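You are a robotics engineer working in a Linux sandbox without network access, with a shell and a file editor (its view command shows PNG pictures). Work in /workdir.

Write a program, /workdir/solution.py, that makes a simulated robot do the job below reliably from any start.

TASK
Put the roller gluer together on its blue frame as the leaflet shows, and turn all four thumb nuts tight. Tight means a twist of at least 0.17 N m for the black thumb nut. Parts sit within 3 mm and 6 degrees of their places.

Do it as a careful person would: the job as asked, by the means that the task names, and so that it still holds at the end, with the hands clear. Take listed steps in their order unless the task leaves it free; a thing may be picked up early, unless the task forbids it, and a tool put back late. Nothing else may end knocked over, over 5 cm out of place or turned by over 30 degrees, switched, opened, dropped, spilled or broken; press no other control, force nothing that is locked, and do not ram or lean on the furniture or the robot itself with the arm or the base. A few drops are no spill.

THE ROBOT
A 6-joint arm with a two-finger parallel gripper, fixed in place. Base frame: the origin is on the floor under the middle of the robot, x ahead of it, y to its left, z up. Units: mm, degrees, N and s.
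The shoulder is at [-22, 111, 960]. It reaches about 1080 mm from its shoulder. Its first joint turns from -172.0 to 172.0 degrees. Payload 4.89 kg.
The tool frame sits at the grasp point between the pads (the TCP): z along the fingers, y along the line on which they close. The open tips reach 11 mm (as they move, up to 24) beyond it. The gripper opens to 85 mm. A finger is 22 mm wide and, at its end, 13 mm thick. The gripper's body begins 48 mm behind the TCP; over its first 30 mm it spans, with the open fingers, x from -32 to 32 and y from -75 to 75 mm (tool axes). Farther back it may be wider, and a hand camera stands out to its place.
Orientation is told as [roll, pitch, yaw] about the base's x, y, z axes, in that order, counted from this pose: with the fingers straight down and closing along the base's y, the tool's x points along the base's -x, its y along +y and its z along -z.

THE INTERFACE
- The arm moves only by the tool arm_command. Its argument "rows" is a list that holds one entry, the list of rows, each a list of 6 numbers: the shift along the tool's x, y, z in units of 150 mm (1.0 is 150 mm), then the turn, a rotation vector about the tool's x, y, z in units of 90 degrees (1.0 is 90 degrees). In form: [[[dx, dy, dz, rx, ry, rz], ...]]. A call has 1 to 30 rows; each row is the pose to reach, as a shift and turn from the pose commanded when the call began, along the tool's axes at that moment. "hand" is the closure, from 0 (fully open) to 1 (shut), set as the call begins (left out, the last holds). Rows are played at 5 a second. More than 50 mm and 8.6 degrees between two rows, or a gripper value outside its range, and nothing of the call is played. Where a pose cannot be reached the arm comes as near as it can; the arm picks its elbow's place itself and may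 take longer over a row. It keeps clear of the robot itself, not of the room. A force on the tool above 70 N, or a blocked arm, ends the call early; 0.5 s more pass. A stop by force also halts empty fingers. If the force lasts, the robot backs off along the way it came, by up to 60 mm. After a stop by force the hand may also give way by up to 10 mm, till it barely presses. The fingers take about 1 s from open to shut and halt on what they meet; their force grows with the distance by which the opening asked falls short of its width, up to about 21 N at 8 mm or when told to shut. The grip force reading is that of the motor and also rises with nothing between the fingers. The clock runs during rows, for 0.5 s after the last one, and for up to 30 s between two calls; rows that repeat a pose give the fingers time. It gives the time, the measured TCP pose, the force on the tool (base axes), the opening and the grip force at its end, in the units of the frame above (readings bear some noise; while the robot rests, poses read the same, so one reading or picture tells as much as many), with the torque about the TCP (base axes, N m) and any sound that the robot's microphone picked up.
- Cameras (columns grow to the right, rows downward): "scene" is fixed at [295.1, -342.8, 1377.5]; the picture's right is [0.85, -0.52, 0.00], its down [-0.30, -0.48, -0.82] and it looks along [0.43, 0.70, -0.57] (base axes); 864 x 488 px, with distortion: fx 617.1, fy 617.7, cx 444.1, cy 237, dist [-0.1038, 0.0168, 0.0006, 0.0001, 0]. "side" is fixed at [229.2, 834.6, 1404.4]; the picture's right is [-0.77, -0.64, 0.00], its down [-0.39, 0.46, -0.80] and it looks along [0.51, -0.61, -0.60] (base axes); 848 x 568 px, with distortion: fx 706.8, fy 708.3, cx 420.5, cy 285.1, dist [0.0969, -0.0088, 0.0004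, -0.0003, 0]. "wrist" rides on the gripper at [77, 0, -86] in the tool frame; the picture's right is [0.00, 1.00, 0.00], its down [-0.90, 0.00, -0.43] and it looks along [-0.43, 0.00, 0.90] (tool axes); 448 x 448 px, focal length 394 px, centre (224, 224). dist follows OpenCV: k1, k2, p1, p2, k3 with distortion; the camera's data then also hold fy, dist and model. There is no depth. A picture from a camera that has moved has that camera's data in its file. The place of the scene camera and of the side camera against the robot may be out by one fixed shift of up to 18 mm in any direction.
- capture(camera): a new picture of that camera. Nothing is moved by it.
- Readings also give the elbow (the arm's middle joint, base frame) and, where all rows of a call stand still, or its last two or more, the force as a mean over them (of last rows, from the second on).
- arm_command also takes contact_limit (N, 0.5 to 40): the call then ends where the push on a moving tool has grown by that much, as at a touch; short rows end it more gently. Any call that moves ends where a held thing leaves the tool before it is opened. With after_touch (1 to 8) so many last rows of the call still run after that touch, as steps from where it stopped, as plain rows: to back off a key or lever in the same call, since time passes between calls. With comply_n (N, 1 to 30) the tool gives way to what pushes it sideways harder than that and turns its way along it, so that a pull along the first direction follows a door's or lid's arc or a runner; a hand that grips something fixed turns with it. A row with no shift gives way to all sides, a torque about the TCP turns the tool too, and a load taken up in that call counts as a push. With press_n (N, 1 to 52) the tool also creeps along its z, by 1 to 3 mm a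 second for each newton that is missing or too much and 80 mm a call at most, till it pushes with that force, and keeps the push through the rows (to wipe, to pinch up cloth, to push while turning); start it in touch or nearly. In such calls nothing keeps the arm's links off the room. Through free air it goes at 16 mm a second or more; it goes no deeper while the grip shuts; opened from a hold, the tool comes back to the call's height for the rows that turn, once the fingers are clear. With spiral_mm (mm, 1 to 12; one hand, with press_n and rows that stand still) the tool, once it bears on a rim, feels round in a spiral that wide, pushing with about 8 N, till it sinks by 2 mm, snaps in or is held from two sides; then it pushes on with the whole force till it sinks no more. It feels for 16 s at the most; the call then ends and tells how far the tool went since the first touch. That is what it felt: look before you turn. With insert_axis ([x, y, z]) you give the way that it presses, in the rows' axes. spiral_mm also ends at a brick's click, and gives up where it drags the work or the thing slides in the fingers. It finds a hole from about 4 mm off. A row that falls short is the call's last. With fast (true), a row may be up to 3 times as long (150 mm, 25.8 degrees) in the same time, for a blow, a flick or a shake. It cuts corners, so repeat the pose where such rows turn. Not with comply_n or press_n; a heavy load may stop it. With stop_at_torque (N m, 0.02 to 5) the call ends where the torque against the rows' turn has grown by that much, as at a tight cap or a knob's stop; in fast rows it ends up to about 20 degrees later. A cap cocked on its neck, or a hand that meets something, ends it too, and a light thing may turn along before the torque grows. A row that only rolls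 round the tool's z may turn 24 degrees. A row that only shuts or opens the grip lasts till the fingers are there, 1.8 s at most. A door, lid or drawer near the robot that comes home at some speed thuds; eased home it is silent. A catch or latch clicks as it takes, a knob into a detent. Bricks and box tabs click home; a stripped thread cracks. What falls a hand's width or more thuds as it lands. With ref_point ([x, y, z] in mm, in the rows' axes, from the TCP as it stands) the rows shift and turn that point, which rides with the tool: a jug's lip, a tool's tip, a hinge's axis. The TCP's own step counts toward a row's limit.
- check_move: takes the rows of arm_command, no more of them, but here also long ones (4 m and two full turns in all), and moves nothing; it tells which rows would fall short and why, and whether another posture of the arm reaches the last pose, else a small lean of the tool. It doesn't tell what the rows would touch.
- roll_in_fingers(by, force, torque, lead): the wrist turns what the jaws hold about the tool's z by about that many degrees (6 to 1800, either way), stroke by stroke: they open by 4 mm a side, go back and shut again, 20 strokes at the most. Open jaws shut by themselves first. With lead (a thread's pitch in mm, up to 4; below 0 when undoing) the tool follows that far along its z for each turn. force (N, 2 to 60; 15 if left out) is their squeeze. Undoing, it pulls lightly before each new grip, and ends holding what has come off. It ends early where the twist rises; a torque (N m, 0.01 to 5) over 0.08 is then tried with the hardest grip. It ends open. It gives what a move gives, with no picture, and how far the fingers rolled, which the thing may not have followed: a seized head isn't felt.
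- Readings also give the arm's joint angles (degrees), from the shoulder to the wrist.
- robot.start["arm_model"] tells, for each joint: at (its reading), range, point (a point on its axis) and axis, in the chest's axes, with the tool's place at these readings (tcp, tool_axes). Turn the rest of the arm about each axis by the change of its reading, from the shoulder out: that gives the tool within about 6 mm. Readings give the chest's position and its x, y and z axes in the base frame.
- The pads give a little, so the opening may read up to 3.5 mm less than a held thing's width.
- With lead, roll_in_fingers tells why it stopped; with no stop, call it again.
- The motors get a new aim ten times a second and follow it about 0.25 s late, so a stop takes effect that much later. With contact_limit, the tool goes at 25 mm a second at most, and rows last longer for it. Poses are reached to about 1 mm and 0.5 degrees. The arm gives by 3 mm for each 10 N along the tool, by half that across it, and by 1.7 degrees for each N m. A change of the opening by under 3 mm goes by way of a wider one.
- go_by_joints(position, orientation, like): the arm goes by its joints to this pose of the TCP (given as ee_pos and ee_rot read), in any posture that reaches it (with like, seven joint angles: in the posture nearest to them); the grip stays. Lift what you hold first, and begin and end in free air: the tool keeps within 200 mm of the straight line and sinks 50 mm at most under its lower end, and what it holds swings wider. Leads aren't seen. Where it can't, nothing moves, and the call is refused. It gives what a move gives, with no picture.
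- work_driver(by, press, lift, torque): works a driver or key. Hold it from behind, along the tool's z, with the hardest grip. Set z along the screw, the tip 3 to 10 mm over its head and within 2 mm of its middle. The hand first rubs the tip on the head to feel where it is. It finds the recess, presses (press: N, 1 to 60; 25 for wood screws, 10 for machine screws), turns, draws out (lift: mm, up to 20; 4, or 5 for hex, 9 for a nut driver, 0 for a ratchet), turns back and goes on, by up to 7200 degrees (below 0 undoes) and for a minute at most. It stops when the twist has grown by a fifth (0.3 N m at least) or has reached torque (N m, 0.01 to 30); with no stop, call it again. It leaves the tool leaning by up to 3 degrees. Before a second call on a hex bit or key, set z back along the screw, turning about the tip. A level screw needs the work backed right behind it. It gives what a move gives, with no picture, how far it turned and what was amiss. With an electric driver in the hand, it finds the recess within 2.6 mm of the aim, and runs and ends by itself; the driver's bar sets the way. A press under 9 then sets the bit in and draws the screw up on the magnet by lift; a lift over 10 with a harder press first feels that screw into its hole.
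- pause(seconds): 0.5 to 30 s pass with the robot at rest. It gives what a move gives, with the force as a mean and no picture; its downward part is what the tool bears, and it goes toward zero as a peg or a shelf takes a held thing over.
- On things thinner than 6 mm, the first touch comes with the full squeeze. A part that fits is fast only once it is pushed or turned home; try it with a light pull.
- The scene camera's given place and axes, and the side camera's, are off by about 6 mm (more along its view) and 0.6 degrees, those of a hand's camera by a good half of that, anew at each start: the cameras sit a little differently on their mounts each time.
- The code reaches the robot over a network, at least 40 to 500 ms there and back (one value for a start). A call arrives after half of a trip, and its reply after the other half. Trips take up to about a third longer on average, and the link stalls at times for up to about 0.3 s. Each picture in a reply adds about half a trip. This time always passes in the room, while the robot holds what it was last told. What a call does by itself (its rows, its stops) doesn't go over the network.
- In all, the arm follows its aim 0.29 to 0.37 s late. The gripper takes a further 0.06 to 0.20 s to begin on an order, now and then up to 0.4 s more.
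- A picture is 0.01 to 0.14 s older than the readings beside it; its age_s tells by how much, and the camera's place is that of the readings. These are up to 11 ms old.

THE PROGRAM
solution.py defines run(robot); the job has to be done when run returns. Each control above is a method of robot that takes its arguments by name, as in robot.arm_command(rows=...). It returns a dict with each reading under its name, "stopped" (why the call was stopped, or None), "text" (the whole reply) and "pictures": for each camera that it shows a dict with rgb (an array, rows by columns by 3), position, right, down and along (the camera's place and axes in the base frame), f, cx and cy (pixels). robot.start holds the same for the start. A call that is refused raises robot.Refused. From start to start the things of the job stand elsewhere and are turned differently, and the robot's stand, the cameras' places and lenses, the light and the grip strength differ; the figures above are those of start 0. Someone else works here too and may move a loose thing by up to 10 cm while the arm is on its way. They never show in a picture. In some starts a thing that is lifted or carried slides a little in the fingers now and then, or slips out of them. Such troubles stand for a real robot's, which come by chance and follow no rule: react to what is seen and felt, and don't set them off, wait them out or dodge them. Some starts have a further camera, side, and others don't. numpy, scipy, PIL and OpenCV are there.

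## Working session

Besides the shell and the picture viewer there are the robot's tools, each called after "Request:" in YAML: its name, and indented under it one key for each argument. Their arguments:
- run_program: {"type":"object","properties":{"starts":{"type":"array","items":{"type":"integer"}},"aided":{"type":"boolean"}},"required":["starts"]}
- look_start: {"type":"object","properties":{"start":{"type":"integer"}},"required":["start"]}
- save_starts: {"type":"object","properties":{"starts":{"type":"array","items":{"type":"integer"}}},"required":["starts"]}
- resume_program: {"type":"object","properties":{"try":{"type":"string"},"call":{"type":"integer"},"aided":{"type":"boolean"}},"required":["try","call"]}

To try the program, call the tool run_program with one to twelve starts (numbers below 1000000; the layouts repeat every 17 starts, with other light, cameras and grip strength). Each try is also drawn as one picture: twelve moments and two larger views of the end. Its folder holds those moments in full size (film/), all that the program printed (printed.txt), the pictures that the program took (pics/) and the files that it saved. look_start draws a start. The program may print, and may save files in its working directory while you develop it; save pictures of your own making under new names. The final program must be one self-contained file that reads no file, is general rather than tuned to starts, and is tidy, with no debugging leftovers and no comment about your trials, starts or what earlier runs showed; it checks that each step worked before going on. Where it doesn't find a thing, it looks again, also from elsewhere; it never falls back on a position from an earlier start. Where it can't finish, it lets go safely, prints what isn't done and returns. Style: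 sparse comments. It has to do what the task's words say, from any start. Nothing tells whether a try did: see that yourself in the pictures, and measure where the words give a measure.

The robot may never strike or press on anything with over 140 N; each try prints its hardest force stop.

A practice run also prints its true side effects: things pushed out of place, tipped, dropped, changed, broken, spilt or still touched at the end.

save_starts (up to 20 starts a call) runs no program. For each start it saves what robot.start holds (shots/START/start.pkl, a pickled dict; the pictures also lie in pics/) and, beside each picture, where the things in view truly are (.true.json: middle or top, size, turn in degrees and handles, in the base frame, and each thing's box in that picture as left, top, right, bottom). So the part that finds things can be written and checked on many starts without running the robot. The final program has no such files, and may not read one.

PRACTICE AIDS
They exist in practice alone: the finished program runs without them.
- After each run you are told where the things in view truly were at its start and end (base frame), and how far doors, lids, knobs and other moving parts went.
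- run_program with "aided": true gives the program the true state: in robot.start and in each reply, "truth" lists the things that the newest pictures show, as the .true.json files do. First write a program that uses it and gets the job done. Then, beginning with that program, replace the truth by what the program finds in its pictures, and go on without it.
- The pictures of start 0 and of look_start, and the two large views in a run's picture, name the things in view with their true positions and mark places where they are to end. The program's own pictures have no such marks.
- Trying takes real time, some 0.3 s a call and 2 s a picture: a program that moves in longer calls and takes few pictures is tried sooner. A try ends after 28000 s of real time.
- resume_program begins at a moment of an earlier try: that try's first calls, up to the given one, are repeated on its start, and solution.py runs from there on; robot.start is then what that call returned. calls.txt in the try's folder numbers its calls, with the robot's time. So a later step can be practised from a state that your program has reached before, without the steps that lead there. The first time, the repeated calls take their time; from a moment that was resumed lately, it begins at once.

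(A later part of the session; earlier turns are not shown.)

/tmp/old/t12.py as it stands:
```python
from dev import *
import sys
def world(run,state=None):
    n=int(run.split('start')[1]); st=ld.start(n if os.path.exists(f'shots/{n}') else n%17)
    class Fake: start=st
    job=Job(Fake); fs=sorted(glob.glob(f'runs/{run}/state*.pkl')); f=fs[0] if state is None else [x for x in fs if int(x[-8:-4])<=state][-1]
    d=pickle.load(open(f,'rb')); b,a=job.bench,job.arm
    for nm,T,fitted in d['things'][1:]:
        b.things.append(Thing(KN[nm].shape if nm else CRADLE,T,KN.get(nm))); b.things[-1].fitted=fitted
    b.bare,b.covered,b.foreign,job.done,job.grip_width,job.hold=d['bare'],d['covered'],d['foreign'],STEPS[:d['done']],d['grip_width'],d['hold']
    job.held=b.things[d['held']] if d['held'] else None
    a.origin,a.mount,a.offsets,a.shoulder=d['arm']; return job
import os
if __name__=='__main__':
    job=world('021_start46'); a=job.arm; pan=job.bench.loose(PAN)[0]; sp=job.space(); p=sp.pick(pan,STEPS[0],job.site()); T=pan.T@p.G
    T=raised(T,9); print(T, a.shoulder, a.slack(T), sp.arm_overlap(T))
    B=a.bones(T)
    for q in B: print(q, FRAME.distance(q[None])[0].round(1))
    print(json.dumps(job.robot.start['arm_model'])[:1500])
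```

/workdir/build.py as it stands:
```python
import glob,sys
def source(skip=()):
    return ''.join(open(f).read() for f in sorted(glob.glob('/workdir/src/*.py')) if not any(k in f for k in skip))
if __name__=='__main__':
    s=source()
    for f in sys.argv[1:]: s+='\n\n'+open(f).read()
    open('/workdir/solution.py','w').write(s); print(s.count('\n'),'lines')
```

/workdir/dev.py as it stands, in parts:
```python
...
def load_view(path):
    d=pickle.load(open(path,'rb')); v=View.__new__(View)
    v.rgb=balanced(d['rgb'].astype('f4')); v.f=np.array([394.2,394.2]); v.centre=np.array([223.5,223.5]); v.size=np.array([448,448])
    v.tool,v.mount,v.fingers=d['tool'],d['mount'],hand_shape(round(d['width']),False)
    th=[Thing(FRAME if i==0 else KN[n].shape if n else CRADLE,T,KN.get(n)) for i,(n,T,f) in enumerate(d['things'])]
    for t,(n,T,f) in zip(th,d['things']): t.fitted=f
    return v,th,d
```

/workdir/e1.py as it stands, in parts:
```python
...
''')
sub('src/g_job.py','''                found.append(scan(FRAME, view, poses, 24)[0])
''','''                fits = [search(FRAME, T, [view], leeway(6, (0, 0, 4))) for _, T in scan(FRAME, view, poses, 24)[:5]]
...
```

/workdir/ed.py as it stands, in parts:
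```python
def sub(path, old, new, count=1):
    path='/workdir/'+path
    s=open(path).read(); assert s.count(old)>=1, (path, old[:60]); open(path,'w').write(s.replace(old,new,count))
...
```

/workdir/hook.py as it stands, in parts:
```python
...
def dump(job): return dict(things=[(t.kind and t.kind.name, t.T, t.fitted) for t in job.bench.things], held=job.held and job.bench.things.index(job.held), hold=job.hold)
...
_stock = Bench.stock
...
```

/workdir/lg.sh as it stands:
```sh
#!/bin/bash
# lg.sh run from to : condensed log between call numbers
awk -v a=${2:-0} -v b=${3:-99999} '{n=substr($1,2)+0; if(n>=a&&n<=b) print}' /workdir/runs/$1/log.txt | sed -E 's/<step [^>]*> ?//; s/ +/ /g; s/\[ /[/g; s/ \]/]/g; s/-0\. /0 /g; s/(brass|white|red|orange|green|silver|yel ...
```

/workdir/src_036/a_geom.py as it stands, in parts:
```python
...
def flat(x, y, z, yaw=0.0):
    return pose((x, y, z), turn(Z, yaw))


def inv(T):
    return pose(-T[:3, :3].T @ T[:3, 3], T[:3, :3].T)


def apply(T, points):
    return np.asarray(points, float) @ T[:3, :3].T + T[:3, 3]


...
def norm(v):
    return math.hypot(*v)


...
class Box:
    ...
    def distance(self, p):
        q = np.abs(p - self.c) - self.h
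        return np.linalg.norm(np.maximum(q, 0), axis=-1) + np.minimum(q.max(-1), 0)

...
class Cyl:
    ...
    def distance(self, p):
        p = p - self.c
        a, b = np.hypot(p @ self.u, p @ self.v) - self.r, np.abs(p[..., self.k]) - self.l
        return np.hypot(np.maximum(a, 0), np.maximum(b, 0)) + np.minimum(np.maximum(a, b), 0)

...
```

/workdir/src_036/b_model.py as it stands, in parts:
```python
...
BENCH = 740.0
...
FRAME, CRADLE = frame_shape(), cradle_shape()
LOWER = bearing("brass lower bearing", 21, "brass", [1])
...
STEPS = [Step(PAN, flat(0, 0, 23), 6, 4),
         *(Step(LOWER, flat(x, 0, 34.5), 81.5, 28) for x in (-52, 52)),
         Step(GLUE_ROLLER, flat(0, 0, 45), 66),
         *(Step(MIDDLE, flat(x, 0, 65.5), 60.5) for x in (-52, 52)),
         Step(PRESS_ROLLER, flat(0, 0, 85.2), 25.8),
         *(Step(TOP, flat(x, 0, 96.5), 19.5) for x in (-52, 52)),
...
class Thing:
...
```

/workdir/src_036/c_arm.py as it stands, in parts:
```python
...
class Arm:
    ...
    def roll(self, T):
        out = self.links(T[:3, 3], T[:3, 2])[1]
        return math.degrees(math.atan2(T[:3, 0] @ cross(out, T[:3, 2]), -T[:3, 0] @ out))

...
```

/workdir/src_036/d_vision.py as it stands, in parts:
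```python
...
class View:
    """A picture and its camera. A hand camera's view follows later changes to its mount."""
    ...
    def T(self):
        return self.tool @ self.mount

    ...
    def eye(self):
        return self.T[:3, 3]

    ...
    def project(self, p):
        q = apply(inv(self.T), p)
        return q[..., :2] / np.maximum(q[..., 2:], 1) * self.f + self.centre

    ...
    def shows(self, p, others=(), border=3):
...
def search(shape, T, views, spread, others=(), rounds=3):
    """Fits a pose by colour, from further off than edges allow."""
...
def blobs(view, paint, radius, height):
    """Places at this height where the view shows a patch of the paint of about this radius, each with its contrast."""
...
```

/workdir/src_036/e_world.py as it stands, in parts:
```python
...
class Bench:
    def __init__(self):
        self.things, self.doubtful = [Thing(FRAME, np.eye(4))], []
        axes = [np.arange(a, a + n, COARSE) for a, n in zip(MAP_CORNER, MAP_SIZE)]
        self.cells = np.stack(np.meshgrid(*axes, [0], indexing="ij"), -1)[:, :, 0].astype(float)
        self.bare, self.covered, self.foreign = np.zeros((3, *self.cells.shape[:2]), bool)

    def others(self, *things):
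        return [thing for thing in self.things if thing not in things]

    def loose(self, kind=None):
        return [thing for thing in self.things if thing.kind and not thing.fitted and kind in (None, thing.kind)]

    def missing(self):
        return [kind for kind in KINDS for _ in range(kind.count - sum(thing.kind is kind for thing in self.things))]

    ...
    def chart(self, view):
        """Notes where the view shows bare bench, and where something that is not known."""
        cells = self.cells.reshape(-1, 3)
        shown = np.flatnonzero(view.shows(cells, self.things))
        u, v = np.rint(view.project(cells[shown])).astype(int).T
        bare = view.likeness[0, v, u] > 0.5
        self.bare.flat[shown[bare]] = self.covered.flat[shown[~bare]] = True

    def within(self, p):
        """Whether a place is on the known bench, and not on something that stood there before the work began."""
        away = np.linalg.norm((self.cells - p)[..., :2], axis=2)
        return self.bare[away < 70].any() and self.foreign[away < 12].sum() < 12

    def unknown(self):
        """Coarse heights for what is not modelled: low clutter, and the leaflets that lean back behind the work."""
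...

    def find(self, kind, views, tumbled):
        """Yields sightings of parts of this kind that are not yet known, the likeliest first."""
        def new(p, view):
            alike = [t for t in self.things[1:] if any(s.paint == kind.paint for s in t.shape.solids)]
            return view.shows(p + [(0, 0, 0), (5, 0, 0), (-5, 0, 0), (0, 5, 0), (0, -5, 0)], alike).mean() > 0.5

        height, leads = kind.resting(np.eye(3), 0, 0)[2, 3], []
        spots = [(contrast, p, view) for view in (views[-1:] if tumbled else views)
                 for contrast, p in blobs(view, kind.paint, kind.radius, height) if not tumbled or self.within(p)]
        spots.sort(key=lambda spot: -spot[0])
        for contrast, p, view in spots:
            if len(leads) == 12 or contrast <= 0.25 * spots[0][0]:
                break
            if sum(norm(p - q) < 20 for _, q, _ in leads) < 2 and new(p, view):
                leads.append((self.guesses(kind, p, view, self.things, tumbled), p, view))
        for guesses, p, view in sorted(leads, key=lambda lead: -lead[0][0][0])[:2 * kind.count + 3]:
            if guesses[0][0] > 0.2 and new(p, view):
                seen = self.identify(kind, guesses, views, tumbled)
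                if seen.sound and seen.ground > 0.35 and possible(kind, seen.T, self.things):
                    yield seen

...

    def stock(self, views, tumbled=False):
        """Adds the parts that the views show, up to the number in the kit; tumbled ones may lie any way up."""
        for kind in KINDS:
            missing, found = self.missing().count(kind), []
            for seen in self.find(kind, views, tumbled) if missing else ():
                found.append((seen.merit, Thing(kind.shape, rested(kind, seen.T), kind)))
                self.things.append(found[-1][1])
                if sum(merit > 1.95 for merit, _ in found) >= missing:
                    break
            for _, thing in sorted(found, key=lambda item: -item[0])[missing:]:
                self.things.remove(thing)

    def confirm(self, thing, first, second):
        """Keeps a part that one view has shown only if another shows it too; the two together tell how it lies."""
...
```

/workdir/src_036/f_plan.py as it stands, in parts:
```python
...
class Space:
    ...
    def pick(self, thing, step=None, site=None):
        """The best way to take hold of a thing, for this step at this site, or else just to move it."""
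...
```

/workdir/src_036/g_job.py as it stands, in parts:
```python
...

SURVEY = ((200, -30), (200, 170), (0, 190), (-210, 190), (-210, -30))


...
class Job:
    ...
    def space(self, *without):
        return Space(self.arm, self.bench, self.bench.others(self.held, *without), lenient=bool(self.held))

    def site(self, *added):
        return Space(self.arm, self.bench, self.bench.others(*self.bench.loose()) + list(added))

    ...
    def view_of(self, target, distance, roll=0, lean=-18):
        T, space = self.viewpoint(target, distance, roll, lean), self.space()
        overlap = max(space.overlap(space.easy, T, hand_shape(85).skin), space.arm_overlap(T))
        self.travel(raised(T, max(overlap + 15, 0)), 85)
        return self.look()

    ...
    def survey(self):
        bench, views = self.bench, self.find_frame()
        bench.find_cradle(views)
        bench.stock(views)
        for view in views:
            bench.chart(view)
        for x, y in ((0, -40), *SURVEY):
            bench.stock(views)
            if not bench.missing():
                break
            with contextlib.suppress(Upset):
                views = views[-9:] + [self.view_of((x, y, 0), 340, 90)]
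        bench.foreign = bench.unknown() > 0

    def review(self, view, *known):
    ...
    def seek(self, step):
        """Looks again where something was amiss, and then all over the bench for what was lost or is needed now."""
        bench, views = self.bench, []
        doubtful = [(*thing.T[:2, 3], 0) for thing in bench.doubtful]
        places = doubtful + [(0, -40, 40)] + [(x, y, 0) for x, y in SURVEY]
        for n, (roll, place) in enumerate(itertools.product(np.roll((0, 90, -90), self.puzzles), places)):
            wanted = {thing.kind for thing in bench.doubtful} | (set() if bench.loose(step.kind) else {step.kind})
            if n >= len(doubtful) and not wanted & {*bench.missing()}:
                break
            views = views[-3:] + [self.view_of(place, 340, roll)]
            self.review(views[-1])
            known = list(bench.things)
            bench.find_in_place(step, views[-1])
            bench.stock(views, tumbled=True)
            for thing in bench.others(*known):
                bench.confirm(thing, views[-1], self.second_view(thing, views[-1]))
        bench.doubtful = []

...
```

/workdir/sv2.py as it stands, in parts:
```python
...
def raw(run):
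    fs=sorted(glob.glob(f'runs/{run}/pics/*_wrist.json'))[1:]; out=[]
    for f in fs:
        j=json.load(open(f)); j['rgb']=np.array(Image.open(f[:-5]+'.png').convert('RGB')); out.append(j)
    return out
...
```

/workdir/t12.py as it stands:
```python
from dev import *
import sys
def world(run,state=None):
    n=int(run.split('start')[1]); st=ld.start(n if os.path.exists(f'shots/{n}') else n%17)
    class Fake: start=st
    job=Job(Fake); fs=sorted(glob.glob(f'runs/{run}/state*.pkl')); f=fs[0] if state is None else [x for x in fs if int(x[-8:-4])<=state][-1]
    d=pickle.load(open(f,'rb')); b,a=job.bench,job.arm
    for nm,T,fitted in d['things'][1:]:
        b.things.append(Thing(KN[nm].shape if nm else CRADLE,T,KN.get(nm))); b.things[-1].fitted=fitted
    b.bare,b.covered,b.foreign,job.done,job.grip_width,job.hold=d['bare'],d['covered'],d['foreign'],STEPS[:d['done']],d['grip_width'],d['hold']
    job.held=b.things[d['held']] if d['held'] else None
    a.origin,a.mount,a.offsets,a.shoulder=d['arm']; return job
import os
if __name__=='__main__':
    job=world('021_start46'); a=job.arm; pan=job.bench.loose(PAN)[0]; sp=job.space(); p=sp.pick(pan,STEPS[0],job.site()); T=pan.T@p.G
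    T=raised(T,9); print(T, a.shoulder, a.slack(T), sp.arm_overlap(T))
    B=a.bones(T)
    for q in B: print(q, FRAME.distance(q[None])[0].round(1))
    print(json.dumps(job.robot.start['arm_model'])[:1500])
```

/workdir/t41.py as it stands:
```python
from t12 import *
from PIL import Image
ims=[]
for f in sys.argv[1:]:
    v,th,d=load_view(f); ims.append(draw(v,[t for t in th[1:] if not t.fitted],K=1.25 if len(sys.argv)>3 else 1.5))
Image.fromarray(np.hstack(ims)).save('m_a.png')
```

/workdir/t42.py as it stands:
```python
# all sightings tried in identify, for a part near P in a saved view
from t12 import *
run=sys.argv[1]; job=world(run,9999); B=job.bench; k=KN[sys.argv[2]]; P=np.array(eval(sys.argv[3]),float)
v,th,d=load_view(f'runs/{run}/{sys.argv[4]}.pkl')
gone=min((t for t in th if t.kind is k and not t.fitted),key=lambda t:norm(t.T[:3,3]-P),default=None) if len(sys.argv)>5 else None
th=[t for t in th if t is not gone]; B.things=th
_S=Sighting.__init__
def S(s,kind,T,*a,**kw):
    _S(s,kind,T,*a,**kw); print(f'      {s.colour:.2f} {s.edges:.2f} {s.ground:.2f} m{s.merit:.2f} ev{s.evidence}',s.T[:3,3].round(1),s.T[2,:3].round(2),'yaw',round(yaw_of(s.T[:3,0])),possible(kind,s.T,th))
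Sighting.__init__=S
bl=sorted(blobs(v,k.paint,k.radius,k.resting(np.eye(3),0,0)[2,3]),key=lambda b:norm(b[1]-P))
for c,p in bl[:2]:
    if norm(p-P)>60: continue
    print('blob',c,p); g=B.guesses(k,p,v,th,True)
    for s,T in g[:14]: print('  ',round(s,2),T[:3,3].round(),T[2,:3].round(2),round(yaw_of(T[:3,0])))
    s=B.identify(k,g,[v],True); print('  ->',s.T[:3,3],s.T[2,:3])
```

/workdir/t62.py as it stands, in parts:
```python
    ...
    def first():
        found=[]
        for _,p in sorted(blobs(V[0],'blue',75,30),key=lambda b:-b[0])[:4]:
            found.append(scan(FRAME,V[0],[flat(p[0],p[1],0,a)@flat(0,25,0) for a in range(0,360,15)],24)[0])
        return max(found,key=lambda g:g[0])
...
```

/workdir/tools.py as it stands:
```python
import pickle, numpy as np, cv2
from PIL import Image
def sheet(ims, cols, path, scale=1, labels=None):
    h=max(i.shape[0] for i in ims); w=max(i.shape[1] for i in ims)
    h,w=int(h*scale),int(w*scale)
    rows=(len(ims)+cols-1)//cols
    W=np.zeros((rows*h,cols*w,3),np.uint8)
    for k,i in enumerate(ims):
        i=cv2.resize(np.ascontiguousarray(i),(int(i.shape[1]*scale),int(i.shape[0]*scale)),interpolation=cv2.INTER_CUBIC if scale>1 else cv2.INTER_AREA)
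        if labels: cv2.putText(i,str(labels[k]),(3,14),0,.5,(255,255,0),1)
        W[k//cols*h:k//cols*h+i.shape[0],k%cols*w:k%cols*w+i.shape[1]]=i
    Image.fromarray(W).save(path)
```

```bash
cd /workdir && head -1 runs/036_start368/log.txt; grep -n 'survey\|found\|lose\|confirm\|dropped\|kept' runs/036_start368/log.txt | cut -c1-220 | head -30; ./lg.sh 036_start368 0 200 150 | grep 'view' | cut -c1-100 | head -32; cat > t73.py <<'E'
from t12 import *
job=world('036_start368',9999); a=job.arm; B=job.bench
P=apply(a.origin,(814,-334,750)); print(P,'within',B.within(P),'shoulder',a.shoulder, norm((P-a.shoulder)[:2]))
for f in sorted(glob.glob('runs/036_start368/v*_seek.pkl')):
    v,th,d=load_view(f); print(f[-13:],v.project(P).round(),v.shows(P[None]+[(0,0,10)],th))
E
OMP_NUM_THREADS=1 python t73.py
```

```text
[23 253s]    view 11 [  0 -40   0] missing ['brass lower bearing']
7:[33 407s] survey 19 missing ['brass lower bearing'] mount [ 80.65   2.14 -93.18] origin [ 555.72 -374.9   739.43]
10:[35 594s] close_in .
12:[36 598s]   = close_in True
25:[51 660s] close_in .
27:[52 665s]   = close_in True
[23 253s] view 11 [0 -40 0] missing ['lower bearing']
[25 286s] view 12 [200 -30 0] missing ['lower bearing']
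[27 317s] view 13 [200 170 0] missing ['lower bearing']
[29 350s] view 14 [0 190 0] missing ['lower bearing']
[31 381s] view 15 [-210 190 0] missing ['lower bearing']
[33 407s] view 16 [-210 -30 0] missing ['lower bearing']
[64 700s] view 24 [0 -40 40] missing ['lower bearing']
[66 742s] view 25 [200 -30 0] missing ['lower bearing']
[68 779s] view 26 [200 170 0] missing ['lower bearing']
[70 814s] view 27 [0 190 0] missing ['lower bearing']
[72 840s] view 28 [-210 190 0] missing ['lower bearing']
[74 844s] view 29 [-210 -30 0] missing ['lower bearing']
[76 849s] view 30 [0 -40 40] missing ['lower bearing']
[78 862s] view 31 [200 -30 0] missing ['lower bearing']
[80 889s] view 32 [200 170 0] missing ['lower bearing']
[82 915s] view 33 [0 190 0] missing ['lower bearing']
[84 947s] view 34 [-210 190 0] missing ['lower bearing']
[86 951s] view 35 [-210 -30 0] missing ['lower bearing']
[89 960s] view 36 [0 -40 40] missing ['lower bearing']
[91 972s] view 37 [200 -30 0] missing ['lower bearing']
[93 997s] view 38 [200 170 0] missing ['lower bearing']
[95 1005s] view 39 [0 190 0] missing ['lower bearing']
[97 1014s] view 40 [-210 190 0] missing ['lower bearing']
[99 1019s] view 41 [-210 -30 0] missing ['lower bearing']
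[-258.29  -40.84   10.55] within False shoulder [ 495.72 -374.96  220.7 ] 824.7191679781836
v011_seek.pkl [448. -23.] [False]
v012_seek.pkl [ 470. -379.] [False]
v013_seek.pkl [ 105. -521.] [False]
v014_seek.pkl [ 128. -232.] [False]
v015_seek.pkl [ 44. -27.] [False]
v016_seek.pkl [264. 181.] [ True]
v024_seek.pkl [414. 393.] [False]
v025_seek.pkl [708. 417.] [False]
v026_seek.pkl [847. 125.] [False]
v027_seek.pkl [646. 144.] [False]
v028_seek.pkl [492.  51.] [False]
v029_seek.pkl [267. 263.] [ True]
v030_seek.pkl [426.   2.] [False]
v031_seek.pkl [ 468. -383.] [False]
v032_seek.pkl [ 105. -502.] [False]
v033_seek.pkl [ 130. -237.] [False]
v034_seek.pkl [ 43. -26.] [False]
v035_seek.pkl [263. 178.] [ True]
v036_seek.pkl [ 49. 410.] [False]
v037_seek.pkl [ 47. 656.] [False]
v038_seek.pkl [301. 716.] [False]
v039_seek.pkl [298. 582.] [False]
v040_seek.pkl [378. 451.] [False]
v041_seek.pkl [185. 269.] [ True]
```

```bash
cd /workdir && export OMP_NUM_THREADS=1; python t41.py runs/036_start368/v016_seek.pkl runs/036_start368/v029_seek.pkl runs/036_start368/v041_seek.pkl; python t42.py 036_start368 'brass lower bearing' '(-258,-41,10)' v029_seek | cut -c1-130 | grep -v '^   0\.' | head -20
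```

```text
blob 0.27142212 [-258.94  -38.72   10.5 ]
      0.37 0.89 0.85 m1.56 ev95 [-258.6  -40.6   10.5] [-0. -0. -1.] yaw 25 True
      0.32 0.73 0.72 m1.34 ev95 [-255.5  -42.1   14.7] [-0.16  0.56 -0.81] yaw 26 False
      0.39 0.95 0.87 m1.64 ev137 [-258.6  -40.6   10.5] [-0.  0.  1.] yaw 25 True
      0.25 0.65 0.81 m1.20 ev70 [-257.1  -41.2   18.1] [-0.14 -0.59  0.79] yaw 31 True
      0.34 0.74 0.75 m1.39 ev76 [-253.   -45.8   17. ] [-0.  1. -0.] yaw 23 True
      0.34 0.66 0.76 m1.30 ev76 [-256.2  -42.1   12.3] [-0.13  0.78  0.61] yaw 23 False
      0.35 0.71 0.73 m1.36 ev56 [-252.9  -45.7   17. ] [-0.  1.  0.] yaw -159 True
      0.34 0.72 0.77 m1.36 ev92 [-255.9  -42.2   13.3] [ 0.13  0.78 -0.61] yaw -156 False
      0.36 0.55 0.77 m1.21 ev16 [-253.4  -45.5   17. ] [-0.  1.  0.] yaw 114 True
      0.32 0.58 0.92 m1.21 ev27 [-254.3  -42.2   22.1] [-0.58  0.79 -0.2 ] yaw 129 True
      0.35 0.53 0.78 m1.18 ev8 [-254.   -45.8   17. ] [ 0.  1. -0.] yaw -65 True
      0.29 0.64 0.93 m1.22 ev62 [-253.9  -45.8   24.5] [0.7  0.67 0.26] yaw -49 True
      0.37 0.89 0.85 m1.56 ev95 [-258.6  -40.6   10.5] [-0. -0. -1.] yaw 25 True
      0.33 0.78 0.77 m1.41 ev78 [-256.2  -42.    14.7] [-0.09  0.14 -0.99] yaw 32 True
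      0.39 0.95 0.86 m1.64 ev137 [-258.6  -40.6   10.5] [-0.  0.  1.] yaw 25 True
      0.36 0.57 0.84 m1.23 ev22 [-253.3  -41.8   27.5] [-0.12  0.41  0.91] yaw 28 False
      0.33 0.73 0.91 m1.36 ev74 [-259.7  -40.7    9.6] [-1.  0. -0.] yaw -5 True
      0.33 0.79 0.91 m1.42 ev94 [-260.7  -40.6    3.9] [-1.    0.02 -0.  ] yaw -50 False
      0.30 0.39 0.76 m1.00 ev-33 [-261.1  -35.7   10.5] [-0.  0.  1.] yaw 103 True
```

View /workdir/m_a.png

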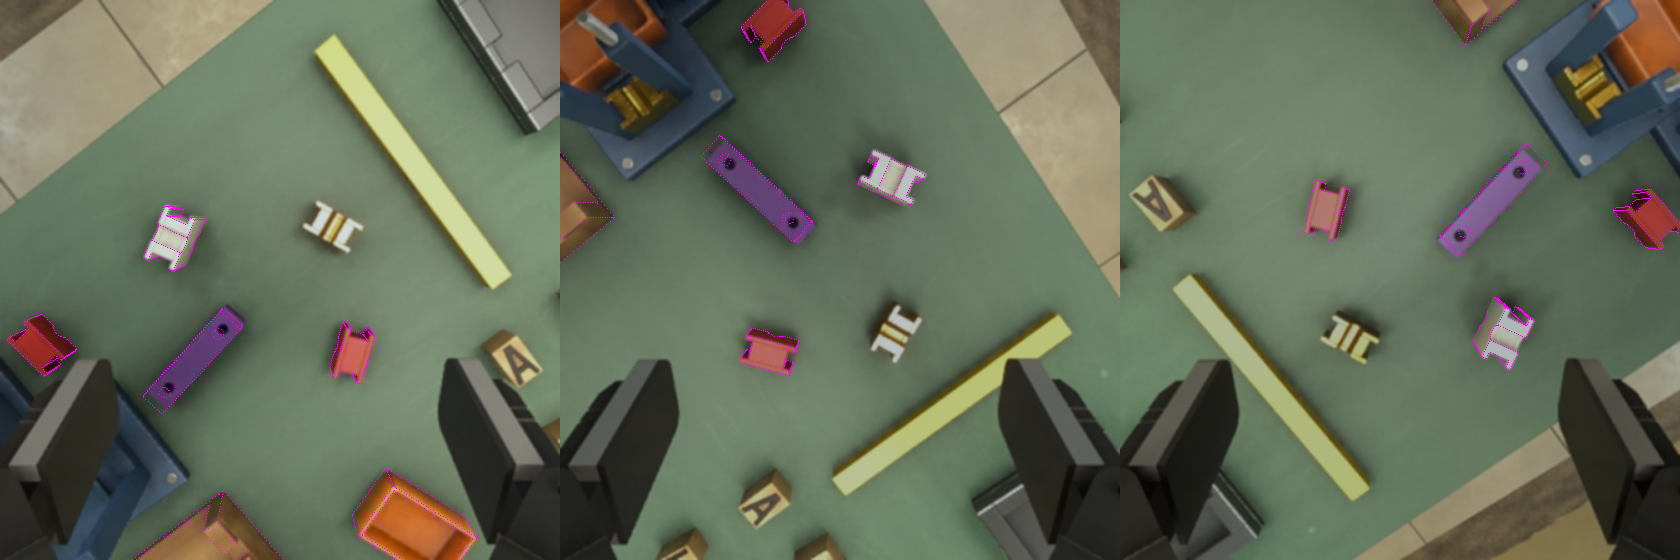

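```bash
cd /workdir && cat sv2.py | head -40; cat > t74.py <<'E'
from t12 import *
from PIL import Image
run='036_start368'; job=world(run); a=job.arm; B=job.bench; P=np.array([-258.3,-40.8,10.5])
views=[]
for f in sorted(glob.glob(f'runs/{run}/pics/*_wrist.json'))[1:17]:
    j=json.load(open(f)); j['rgb']=np.array(Image.open(f[:-4]+'png').convert('RGB')); views.append(View(j,a.origin,a.mount,85))
k=LOWER
for i,v in enumerate(views):
    if v.shows(P[None]+(0,0,10),B.things)[0]:
        bl=sorted(blobs(v,k.paint,k.radius,10.5),key=lambda b:-b[0])
        print(i,v.project(P).round(),[(r,round(float(c),2)) for r,(c,p) in enumerate(bl) if norm(p-P)<20],len(bl),round(float(bl[0][0]),2))
_g=Bench.guesses
def g(s,kind,p,view,*r):
    o=_g(s,kind,p,view,*r); print('  lead',p.round(),views.index(view),round(o[0][0],2)); return o
Bench.guesses=g
_i=Bench.identify
def ii(s,*r):
    o=_i(s,*r); print('  id',o.T[:3,3].round(),round(o.colour,2),round(o.edges,2),round(o.ground,2),o.sound); return o
Bench.identify=ii
for vs in (views[:10],views[6:16]): print('--'); list(B.find(k,vs,False))
E
OMP_NUM_THREADS=1 python t74.py
```

```text
# survey sets (raw pictures) from runs; frame pose + mount cached
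from dev import *
from PIL import Image
import os
def raw(run):
    fs=sorted(glob.glob(f'runs/{run}/pics/*_wrist.json'))[1:]; out=[]
    for f in fs:
        j=json.load(open(f)); j['rgb']=np.array(Image.open(f[:-5]+'.png').convert('RGB')); out.append(j)
    return out
def pics(name):
    if isinstance(name,int): return [dict(p,w=w) for n,p,T,w in ld.shots(name)]
    return raw(name)[:10]
def setup(name):
    P=pics(name); c=f'cache/{name}.pkl'; mount=GIVEN_MOUNT.copy(); V=[View(p,flat(0,0,-BENCH),mount,p.get('w',85)) for p in P]
    if os.path.exists(c): F,m=pickle.load(open(c,'rb')); mount[:]=m
    else:
        p=max(blobs(V[0],'blue',75,30),key=lambda b:b[0])[1]
        g=scan(FRAME,V[0],[flat(p[0],p[1],0,a)@flat(0,25,0) for a in range(0,360,15)],24)
        F,sc=search(FRAME,g[0][1],V[:5],leeway((5,5,3),(0,0,4)))
        F,su=calibrate(mount,F,V[:5],(8,6,4,3,2)); F,su=calibrate(mount,F,V,(4,3,2,2,1.5,1.5)); pickle.dump((F,mount),open(c,'wb'))
    for v in V: v.tool=inv(F)@v.tool
    return V,flat(0,0,BENCH)@F
def layout(name): return name%17 if isinstance(name,int) else int(name.split('start')[1])%17
def sets(): return list(range(17))+[os.path.basename(d) for d in sorted(glob.glob('runs/*')) if os.path.exists(d+'/log.txt') and int(os.path.basename(d)[:3])>=19 and os.path.exists(d+'/truth0.pkl')]
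if __name__=='__main__':
    import sys
    for name in eval(sys.argv[1]):
        V,F=setup(name); t=time.time(); B=Bench(); B.find_cradle(V); B.stock(V); B.stock(V); t=time.time()-t; msg=[]
        for tr in ld.truth(layout(name)):
            k=KN[tr['name']]; c=apply(inv(F),tr['centre']); cand=B.loose(k)
            if not cand: msg.append('MISSING '+k.name); continue
            th=min(cand,key=lambda x:norm(x.T[:3,3]-c)); e=norm(apply(th.T,(13.5*(k is GLUE_ROLLER),0,0))-c); per=360 if k in(GLUE_ROLLER,FEED) else 180
            ya=0 if k.spin is Z else (yaw_of((F@th.T)[:,0])-tr['yaw']+per/2)%per-per/2
            if e>2.7 or abs(ya)>3: msg.append(f'{k.name} off {e:.1f} yaw {ya:.0f}')
        S=[Sighting(th.kind,th.T,V,ON_BENCH,B.others(th),(1.5,)) for th in B.loose()]
        if len(B.things)==20 and not msg: pickle.dump([(th.kind and th.kind.name,th.T) for th in B.things],open(f'cache/things{layout(name)}.pkl','wb'))
        print(name,len(B.things),msg,[(th.kind.name.split()[-2],np.round([x.colour,x.edges,x.ground],2).tolist()) for x,th in sorted(zip(S,B.loose()),key=lambda a:a[0].merit)[:1]],round(t),flush=True)
1 [437. 343.] [(2, 0.29)] 4 0.46
9 [261. 259.] [(3, 0.24)] 8 0.4
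15 [264. 181.] [(2, 0.26)] 6 0.41
--
  lead [-327.   41.   11.] 9 0.53
  lead [-320. -121.   10.] 9 0.5
  lead [-312. -118.   10.] 4 0.66
  lead [-92. 127.  10.] 7 0.5
  lead [-307.  105.   10.] 9 0.37
  lead [-258.  -37.   10.] 9 0.35
  lead [ 132. -102.   10.] 0 0.33
  lead [131. -95.  10.] 4 0.25
  lead [-307.   96.   10.] 8 0.3
  lead [134.  84.  10.] 7 0.52
  lead [131.  88.  10.] 5 0.31
  lead [122. 163.  10.] 6 0.37
  id [-320. -119.   10.] 0.51 0.39 0.84 False
  id [-325.   40.   11.] 0.56 0.4 0.84 False
  id [130.  85.  10.] 0.39 0.21 0.98 False
  id [-81. 128.  10.] 0.04 0.25 0.98 False
  id [-322. -118.   11.] 0.54 0.31 0.87 False
  id [122. 162.  10.] 0.34 0.23 0.96 False
  id [-305.  105.   11.] 0.2 0.59 0.87 False
--
  lead [-329.   40.   10.] 15 0.56
  lead [-327.   41.   11.] 9 0.53
  lead [-322. -122.   10.] 15 0.49
  lead [-320. -121.   10.] 9 0.5
  lead [-420.  181.   10.] 14 0.44
  lead [-259.  -40.   10.] 15 0.31
  lead [-92. 127.  10.] 7 0.5
  lead [-307.  105.   10.] 9 0.37
  lead [-258.  -37.   10.] 9 0.35
  lead [-366.  179.   10.] 14 0.26
  lead [-307.   96.   10.] 8 0.3
  lead [-88. 127.  10.] 13 0.35
  id [-330.   40.   11.] 0.56 0.3 0.83 False
  id [-330.   40.   11.] 0.56 0.3 0.83 False
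  id [-77. 132.  11.] 0.03 0.22 0.97 False
  id [-320. -119.   10.] 0.45 0.33 0.74 False
  id [-320. -119.   10.] 0.46 0.31 0.75 False
  id [-419.  182.   10.] 0.43 0.43 0.96 False
  id [-306.  105.   11.] 0.27 0.56 0.85 False
```

```bash
cd /workdir && python - <<'E'
from ed import *
f='src/e_world.py'
sub(f,'''        self.things, self.doubtful = [Thing(FRAME, np.eye(4))], []
''','''        self.things, self.doubtful, self.overlooked = [Thing(FRAME, np.eye(4))], [], []
''')
sub(f,'''    def within(self, p):
        """Whether a place is on the known bench, and not on something that stood there before the work began."""
        away = np.linalg.norm((self.cells - p)[..., :2], axis=2)
        return self.bare[away < 70].any() and self.foreign[away < 12].sum() < 12
''','''    def within(self, kind, p):
        """Whether a place is on the known bench, and not on something else that stood there from the first."""
        away = np.linalg.norm((self.cells - p)[..., :2], axis=2)
        return self.bare[away < 70].any() and (kind in self.overlooked or self.foreign[away < 12].sum() < 12)
''')
sub(f,'''    def find(self, kind, views, tumbled):
        """Yields sightings of parts of this kind that are not yet known, the likeliest first."""''','''    def find(self, kind, views, fresh, tumbled):
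        """Yields sightings of unknown parts of this kind that the fresh views show, the likeliest first."""''')
sub(f,'''        spots = [(contrast, p, view) for view in (views[-1:] if tumbled else views)
                 for contrast, p in blobs(view, kind.paint, kind.radius, height) if not tumbled or self.within(p)]
''','''        spots = [(contrast, p, view) for view in fresh for contrast, p in blobs(view, kind.paint, kind.radius, height)
                 if not tumbled or self.within(kind, p)]
''')
sub(f,'''sorted(leads, key=lambda lead: -lead[0][0][0])[:2 * kind.count + 3]:''','''sorted(leads, key=lambda lead: -lead[0][0][0]):''')
sub(f,'''    def stock(self, views, tumbled=False):''','''    def stock(self, views, fresh, tumbled=False):''')
sub(f,'''self.find(kind, views, tumbled) if missing''','''self.find(kind, views, fresh, tumbled) if missing''')
sub(f,'''            for _, thing in sorted(found, key=lambda item: -item[0])[missing:]:
                self.things.remove(thing)
''','''            for rank, (_, thing) in enumerate(sorted(found, key=lambda item: -item[0])):
                if rank < missing:
                    self.covered &= thing.shape.distance(apply(inv(thing.T), self.cells)) > 8
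                else:
                    self.things.remove(thing)
''')
f='src/g_job.py'
sub(f,'''        bench.stock(views)
        for view in views:
            bench.chart(view)
        for x, y in ((0, -40), *SURVEY):
            bench.stock(views)
            if not bench.missing():
                break
            with contextlib.suppress(Upset):
                views = views[-9:] + [self.view_of((x, y, 0), 340, 90)]
        bench.foreign = bench.unknown() > 0
''','''        for _ in range(2):
            bench.stock(views, views)
        for view in views:
            bench.chart(view)
        for x, y in ((0, -40), *SURVEY):
            if bench.missing():
                with contextlib.suppress(Upset):
                    views.append(self.view_of((x, y, 0), 340, 90))
                    bench.stock(views, views[-1:])
        bench.foreign, bench.overlooked = bench.unknown() > 0, bench.missing()
''')
sub(f,'''        for n, (roll, place) in enumerate(itertools.product(np.roll((0, 90, -90), self.puzzles), places)):''','''        for n, (slant, place) in enumerate(itertools.product(np.roll(SLANTS, -self.puzzles, 0), places)):''')
sub(f,'''self.view_of(place, 340, roll)]''','''self.view_of(place, 340, *slant)]''')
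sub(f,'''            bench.stock(views, tumbled=True)''','''            bench.stock(views, views[-1:], tumbled=True)''')
sub(f,'''SURVEY = ((200, -30), (200, 170), (0, 190), (-210, 190), (-210, -30))
''','''# Where the camera is aimed round the frame, and the hand's roll and lean in each round of a search.
SURVEY = ((200, -30), (200, 170), (0, 190), (-210, 190), (-210, -30))
SLANTS = ((0, -18), (90, -18), (-90, -18), (90, 0), (-90, 0))
''')
sub('hook.py','''def stock(self, views, tumbled=False):
    old = list(self.things); _stock(self, views, tumbled)''','''def stock(self, views, fresh, tumbled=False):
    old = list(self.things); _stock(self, views, fresh, tumbled)''')
sub('sv2.py','B.stock(V); B.stock(V);','B.stock(V,V); B.stock(V,V);')
E
awk 'length>120' src/*.py
cat > t75.py <<'E'
from t12 import *
from PIL import Image
run='036_start368'; job=world(run,9999); B=job.bench; B.overlooked=[LOWER]
for n in (29,35,41):
    v,th,d=load_view(f'runs/{run}/v{n:03d}_seek.pkl'); t=time.time(); old=list(B.things)
    B.stock([v],[v],True); new=B.others(*old); print(n,[(x.kind.name,x.T[:3,3],x.T[2,:3]) for x in new],time.time()-t)
    for x in new:
        B.confirm(x,v,load_view(f'runs/{run}/v016_seek.pkl')[0]); print('  ',[(x.T[:3,3],x.T[2,:3]) for x in B.others(*old)])
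    if n==29: print(job.space().pick(B.loose(LOWER)[0],STEPS[2],job.site()))
    B.things=old
v,th,d=load_view(f'runs/{run}/v016_seek.pkl'); B.stock([v],[v]); print([(x.kind.name,x.T[:3,3],x.T[2,:3]) for x in B.others(*old)])
E
export OMP_NUM_THREADS=1; python t75.py; python sv2.py "['036_start368']"; python sm.py '036*' | cut -c5-420
```

```text
29 [('brass lower bearing', array([-258.62,  -40.62,   10.5 ]), array([ 0., -0.,  1.]))] 6.36793327331543
   [(array([-258.96,  -40.56,   10.5 ]), array([ 0., -0.,  1.]))]
Plan(cost=np.float64(5.4643671216038605), G=array([[ 0.  , -1.  ,  0.  ,  0.  ],
       [-1.  , -0.  ,  0.  ,  0.  ],
       [ 0.  ,  0.  , -1.  , 23.96],
       [ 0.  ,  0.  ,  0.  ,  1.  ]]), H=array([[ 0.  , -1.  ,  0.  ,  0.  ],
       [-1.  , -0.  ,  0.  ,  0.  ],
       [ 0.  ,  0.  , -1.  , 23.96],
       [ 0.  ,  0.  ,  0.  ,  1.  ]]), width=np.float64(19.2), opening=np.float64(32.2), direct=np.True_)
35 [('brass lower bearing', array([-258.82,  -40.38,   10.5 ]), array([0., 0., 1.]))] 6.123964548110962
   [(array([-258.97,  -40.51,   10.5 ]), array([ 0., -0.,  1.]))]
41 [('brass lower bearing', array([-258.54,  -40.16,   10.5 ]), array([-0., -0.,  1.]))] 2.715643882751465
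   [(array([-259.  ,  -40.39,   10.5 ]), array([-0.,  0.,  1.]))]
[]
036_start368 20 ['purple guide bar off 3.2 yaw 0'] [('lower', [0.51, 0.91, 0.9])] 23
start368 | 1:v v v v v v MISSING blind | v v v v v v v v v v v v v v v v v v END done 2 1021s
start369 | 1:regrasp lay_down#26 set_aside(roller)#31 lay_down#36 second_view#43 v spiral hang@6 | 3:spiral hang@79 | 4:hang@-0 j | 6:regrasp lay_down#121 | 7:hang@3 | 9:regrasp lay_down#172 spiral hang@18 | 12:regrasp lay_down#219 | 14:roll?#272 | END done 18 2400s
start370 | 1:set_aside(roller)#21 lay_down#25 lay_down#40 | 3:v lose(bearing)#79 foundT second_view#79 v confirm#81 | 6:spiral hang@59 | 9:spiral hang@18 | END done 18 1978s
start371 | 5:slid(3,0d) | 10:slid(7,0d) | 18:regrasp lay_down#263 | END done 18 1931s
start372 | 2:recover#39 lose(bearing)#40 SLIP#41 v foundT second_view#44 v confirm#46 | 4:hang@-0 | 5:spiral hang@59 j j j j j j j j lowerX#104 hang@4 | 8:spiral hang@17 | 9:slid(3,0d) | 10:REJECT#176 second_view#176 v | END done 18 1952s
start378 | 4:second_view#60 v lose(roller)#63 v foundT second_view#66 v confirm#68 slid(1,10d) lay_down#76 | 5:spiral hang@60 | 13:roll?#209 | 14:roll?#229 | END done 18 1982s
start381 | 1:regrasp lay_down#25 slid(9,0d) spiral hang@5 | 5:spiral hang@59 | 6:spiral hang@59 | 12:spiral hang@14 | 14:roll?#226 | END done 18 1997s
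start383 | 1:set_aside(buffer)#21 uncover(buffer)#21 lose(buffer)#22 re v foundT second_view#29 v confirm#31 | 4:hang@3 | 7:hang@0 | 10:slid(3,0d) | 11:spiral hang@14 | 12:slid(3,0d) spiral hang@13 | 13:roll?#203 | 14:roll?#223 | END done 18 2095s
start384 | 2:recover#40 lose(bearing)#41 SLIP#42 v foundT second_view#45 v confirm#47 | 3:regrasp lay_down#63 | 6:regrasp lay_down#110 | 8:slid(3,0d) | 10:recover#169 lose(plate)#170 SLIP#171 v foundT second_view#174 v confirm#176 SLIP#182 recover#182 lose(plate)#183 v foundT second_view#187 v confirm#189 | 12:spiral hang@14 | 16:regrasp lay_down#292 SLIP#303 recover#303 lose(bar)#304 v foundT second_view#308 v c
start386 | 1:regrasp lay_down#25 set_aside(roller)#30 lay_down#35 | 4:hang@3 j j j j | 6:regrasp lay_down#111 hang@17 | 7:hang@-1 | 9:regrasp lay_down#162 | 12:regrasp lay_down#207 | END done 18 2233s
start387 | 1:set_aside(roller)#21 lay_down#26 lay_down#38 | 10:spiral hang@23 | 12:spiral hang@14 | 14:v lose(nut)#223 foundT second_view#223 v confirm#225 | END done 18 2092s
start390 | 3:regrasp lay_down#54 hang@18 | 5:spiral hang@60 | 6:spiral hang@58 | 7:hang@-1 | 9:set_aside(buffer)#140 lay_down#144 spiral hang@19 | 10:set_aside(buffer)#163 lay_down#167 v lose(plate)#180 foundT second_view#180 v confirm#182 | 14:roll?#255 | END done 18 2130s
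```

```bash
cd /workdir && ./lg.sh 036_start370 26 52 175 | grep -v 'close_in' | head -24; echo; ./lg.sh 036_start372 92 113 150 | grep -v 'close_in' | head -26;  ./lg.sh 036_start372 171 179 150 | grep -v 'close_in' | head -12; python sm.py '036_start384' | cut -c380-
```

```text
[28 336s] play False to [-253.03 20.02 21.74] err [0.37 -0.48 7.32] 0.48 f [1. -0.6 -1.4]
[29 433s] take <glue pan [-233.8 237.9 12.]> <plan c74 w44/57 G[0. -32. 27.] t30> .
[32 467s] follow [12] glue pan True (0.80 0.81 0.63 sh1.0) (0.92 0.91 0.80 sh1.0) d [0.98 -2.25 0.] [0. 0 -2.1]
[35 474s] follow [13] glue pan True (0.94 0.92 0.72 sh1.0) d [-0.15 -0.03 -0.] [0 0 -0.1]
[38 494s] follow [14] glue pan True (0.94 0.79 0.81 sh1.0) d [0.13 0.64 -0.] [0 0. 0.1]
[39 497s] play True to [-233.51 213.56 37.51] err [-0.19 -0.14 0.] 0.23 f [0. 0.5 0.4]
[40 500s] = take <plan c74 w44/57 G[0. -23. 26.] t35 ASIDE>
[40 500s] lay_down
[43 527s] play False to [207.93 -14.89 29.71] err [0.09 0.35 7.64] 0.23 f [-1. 0.3 0.4]
[44 537s] take <glue pan [208.2 8.4 12.]> <plan c10 w70/83 G[-1. 0. 16.] t5> .
[47 547s] follow [15] glue pan True (0.97 0.77 0.87 sh1.0) d [-0.26 -0.35 0.] [0. 0 0.1]
[48 550s] play True to [206.57 8.05 27.89] err [0.44 -0.09 -0.15] 0.30 f [0.1 -0.2 -0.]
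[49 553s] = take <plan c10 w70/83 G[-1. 0. 16.] t5>

[93 747s] held 27 True (0.66 0.96 0.96 sh1.0) (0.65 0.93 0.95 sh1.0) (0.66 0.95 0.96 sh1.0) (0.70 0.87 0.98 sh1.0) d [0.21 0.35 -0.] [0. 0 -0.] w 19.0
[93 747s] lower . 0
[94 749s] play False to [-52.29 0.02 97.86] err [0.7 -0.12 61.56] 0.20 f [-0.8 -0.1 -0.3]
[95 763s] arm_command {'press_n': 5, 'spiral_mm': 2.5, 'insert_axis': [0.004631658809285649, 0.0014361981482533754, 0.9999882424666566]} ->  the tool 
[96 766s] play False to [-53.21 -1.34 97.86] err [0.6 0. 6.66] 0.10 f [0.5 0.7 1.]
[97 769s] play False to [-53.71 -1.34 97.86] err [0.8 -0.1 6.56] 0.00 f [0.3 1.3 0.9]
[98 772s] play False to [-51.51 -1.34 97.86] err [-1.4 0. 6.66] 0.00 f [-0.4 0.4 -0.5]
[99 774s] play False to [-52.61 -0.24 97.86] err [0.1 -0.7 6.66] 0.32 f [-0.4 -0.1 0.4]
[100 778s] play False to [-52.61 -2.44 97.86] err [-0.1 1. 6.56] 0.22 f [-0.2 0 0.3]
[101 781s] play False to [-54.61 -1.34 97.86] err [1.6 0. 6.56] 0.40 f [4.5 -0.3 2.4]
[102 785s] play False to [-50.61 -1.34 97.86] err [-1.9 0 6.66] 0.32 f [-0.3 0.8 1.4]
[103 788s] play False to [-52.61 0.66 97.86] err [0.2 -1.7 6.86] 0.58 f [-0.9 -2. 1.7]
[104 790s] play False to [-52.61 -3.34 97.86] err [-0.2 1.6 6.56] 0.32 f [-0.6 -0.3 0.4]
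[104 790s] = lower False
[104 790s] at [-0.35 -0.78 4.07] shift [0.1 -0.12 -0.]
[107 798s] held 28 True (0.69 0.93 0.98 sh1.0) (0.69 0.93 0.99 sh1.0) (0.69 0.95 0.99 sh1.0) (0.67 0.89 0.97 sh1.0) d [0. 0.01 0.] [0 0 -0.] w 19.0 fr
[107 798s] lower . 0
[108 805s] play False to [-52.24 0.03 97.86] err [0.74 -0.18 6.87] 0.34 f [0 -0.6 1.2]
[109 808s] play True to [-52.61 -0.15 97.86] err [0 -0.29 2.57] 0.10 f [3.3 0.1 5.3]
[109 808s] at [-0.99 -0.41 0.07] shift [0.14 -0.1 -0.]
[113 813s] follow [29] middle bearing True (0.74 0.97 0.97 sh0.7) d [-0.25 0.26 -0.9] [-0.2 -0.6 -0.6]
[113 813s] ACCEPT 5 middle bearing [-0.25 0.01 0.]
[113 818s] take <middle bearing [-194.5 127.4 20.5]> <plan c5 w19/32 G[0. 0. 34.] t0> .
[171 1006s] held 43 True (0.75 0.95 0.95 sh0.8) (0.74 0.95 0.95 sh0.8) (0.74 0.96 0.95 sh0.8) d [0.03 0.2 -0.] [0 0 -0.] w 12.0 frame [-0.25 -0.43 -0.
[171 1006s] lower . 0
[172 1010s] play False to [-0.48 -0.09 144.22] err [-0.19 0.36 1.93] 0.34 f [-0.3 1.1 -1.7]
[172 1010s] at [-0.24 0.28 -0.57] shift [-0.17 -0.32 -0.]
[176 1016s] follow [44] bridge plate True (0.63 0.82 0.91 sh0.9) (0.79 0.74 0.97 sh0.9) d [2.8 -0.72 6.4] [4. -1.3 0.1]
[176 1016s] REJECT 9 bridge plate [2. -0.24 4.64]
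[176 1016s] second_view <bridge plate [2. -0.2 124.6]> .
[179 1021s] view 45 [2. 0 125.] missing []
[179 1021s] = second_view .
[179 1021s] follow [44, 45] bridge plate True (0.69 0.91 0.92 sh1.0) (0.80 0.75 0.96 sh1.0) d [-0.52 0.19 -1.03] [0.3 -0.1 0.3]
[179 1021s] ACCEPT 10 bridge plate [-0.52 0.19 -1.03]
[179 1023s] take <rubber buffer [122.9 6.6 5.]> <plan c16 w18/31 G[0. 0. 22.] t0> .
ose(bar)#304 v foundT second_view#308 v confirm#310 slid(1,3d) lay_down#318 | END done 18 2186s
```

```bash
cd /workdir && export OMP_NUM_THREADS=1; (timeout 570 python sv2.py "list(range(9))+[s for s in sets() if str(s).startswith('035')]" > /tmp/a0.txt 2>&1 & timeout 570 python sv2.py "list(range(9,17))+[s for s in sets() if str(s).startswith('036')]" > /tmp/a1.txt 2>&1; wait); cat /tmp/a0.txt /tmp/a1.txt | cut -c1-150
```

```text
0 20 [] [('glue', [0.71, 0.85, 0.88])] 16
1 20 [] [('glue', [0.81, 0.75, 0.84])] 23
2 20 [] [('bridge', [0.83, 0.83, 0.95])] 14
3 20 [] [('glue', [0.67, 0.82, 0.95])] 16
4 20 [] [('lower', [0.69, 1.0, 0.84])] 13
5 20 [] [('glue', [0.69, 0.83, 0.87])] 17
6 20 ['purple guide bar off 3.4 yaw 5'] [('guide', [0.76, 0.71, 0.76])] 18
7 20 [] [('lower', [0.74, 0.93, 0.94])] 19
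8 20 [] [('glue', [0.58, 0.97, 0.99])] 16
035_start357 20 [] [('rubber', [0.82, 0.91, 0.85])] 12
035_start358 20 ['brass glue roller off 3.6 yaw -1'] [('glue', [0.69, 0.7, 0.96])] 23
035_start359 20 [] [('glue', [0.69, 0.84, 0.92])] 20
035_start360 20 [] [('glue', [0.69, 0.91, 0.95])] 20
035_start361 18 ['brass lower bearing off 103.8 yaw -4', 'brass lower bearing off 5.8 yaw -0', 'white middle bearing off 6.5 yaw -0', 'white middle be
035_start362 20 [] [('lower', [0.75, 0.93, 0.94])] 13
035_start363 20 [] [('glue', [0.65, 0.95, 0.87])] 13
035_start364 20 [] [('middle', [0.73, 0.96, 0.81])] 15
035_start365 18 ['white middle bearing off 2.8 yaw 0', 'white middle bearing off 110.0 yaw 20', 'yellow rubber buffer off 49.5 yaw 0', 'cream feed pla
035_start366 17 ['brass lower bearing off 182.1 yaw -42', 'brass lower bearing off 4.8 yaw -0', 'white middle bearing off 3.4 yaw -1', 'white middle b
035_start367 20 [] [('press', [0.83, 0.85, 0.96])] 11
035_start373 20 [] [('glue', [0.79, 0.89, 0.85])] 11
9 20 [] [('glue', [0.62, 0.92, 0.97])] 25
10 20 [] [('glue', [0.77, 0.96, 0.9])] 12
11 20 [] [('glue', [0.73, 0.89, 0.97])] 19
12 20 [] [('lower', [0.69, 0.88, 0.68])] 16
13 20 [] [('bridge', [0.78, 0.84, 0.95])] 19
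14 20 [] [('glue', [0.76, 0.93, 0.94])] 12
15 20 [] [('lower', [0.71, 0.9, 0.91])] 15
16 20 [] [('rubber', [0.81, 0.88, 0.72])] 12
036_start368 20 ['purple guide bar off 3.2 yaw 0'] [('lower', [0.51, 0.91, 0.9])] 25
036_start369 20 [] [('lower', [0.63, 0.9, 0.74])] 23
036_start370 15 ['brass lower bearing off 181.8 yaw 73', 'brass lower bearing off 5.2 yaw -0', 'white middle bearing off 4.6 yaw 0', 'white middle bea
036_start371 20 [] [('glue', [0.76, 0.88, 0.95])] 20
036_start372 20 [] [('lower', [0.79, 0.92, 0.93])] 13
036_start378 20 [] [('rubber', [0.82, 0.91, 0.83])] 12
036_start381 20 [] [('middle', [0.69, 0.97, 0.77])] 16
036_start383 20 [] [('glue', [0.6, 0.82, 0.96])] 35
036_start384 20 [] [('press', [0.83, 0.85, 0.97])] 13
036_start386 20 [] [('lower', [0.57, 0.84, 0.68])] 28
036_start387 18 ['brass lower bearing off 3.3 yaw 0', 'brass lower bearing off 4.2 yaw 0', 'white middle bearing off 3.7 yaw 0', 'red top bearing off 
036_start390 20 [] [('bridge', [0.81, 0.89, 0.93])] 12
```

```bash
cd /workdir && export OMP_NUM_THREADS=1; python - <<'E'
import pickle,glob,numpy as np
from dev import *
for r in '035_start361 035_start365 035_start366 036_start370 036_start387'.split():
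    d=pickle.load(open(sorted(glob.glob(f'runs/{r}/state*.pkl'))[0],'rb')); origin,mount=d['arm'][:2]
    old=pickle.load(open(f'cache/{r}.pkl','rb'))[1]; print(r,'replay mount',old[:3,3],'run mount',mount[:3,3])
    pickle.dump((flat(0,0,-BENCH)@inv(origin),mount),open(f'cache/{r}.pkl','wb'))
E
python sv2.py "'035_start361 035_start365 035_start366 036_start370 036_start387'.split()" | cut -c1-170
```

```text
035_start361 replay mount [ 79.02  -1.35 -82.19] run mount [ 72.39   2.05 -86.04]
035_start365 replay mount [ 74.16  -1.   -82.82] run mount [ 72.63  -2.65 -83.52]
035_start366 replay mount [ 80.03  -0.94 -86.95] run mount [ 80.74  -3.83 -86.78]
036_start370 replay mount [ 80.53   0.58 -89.81] run mount [ 77.27   4.81 -91.45]
036_start387 replay mount [ 76.66   1.58 -82.25] run mount [ 74.33   4.01 -84.38]
035_start361 20 [] [('glue', [0.82, 0.82, 0.87])] 15
035_start365 20 [] [('glue', [0.56, 0.95, 0.98])] 19
035_start366 20 [] [('glue', [0.63, 0.92, 0.97])] 21
036_start370 20 [] [('press', [0.81, 0.84, 0.95])] 13
036_start387 20 [] [('lower', [0.8, 0.94, 0.92])] 12
```

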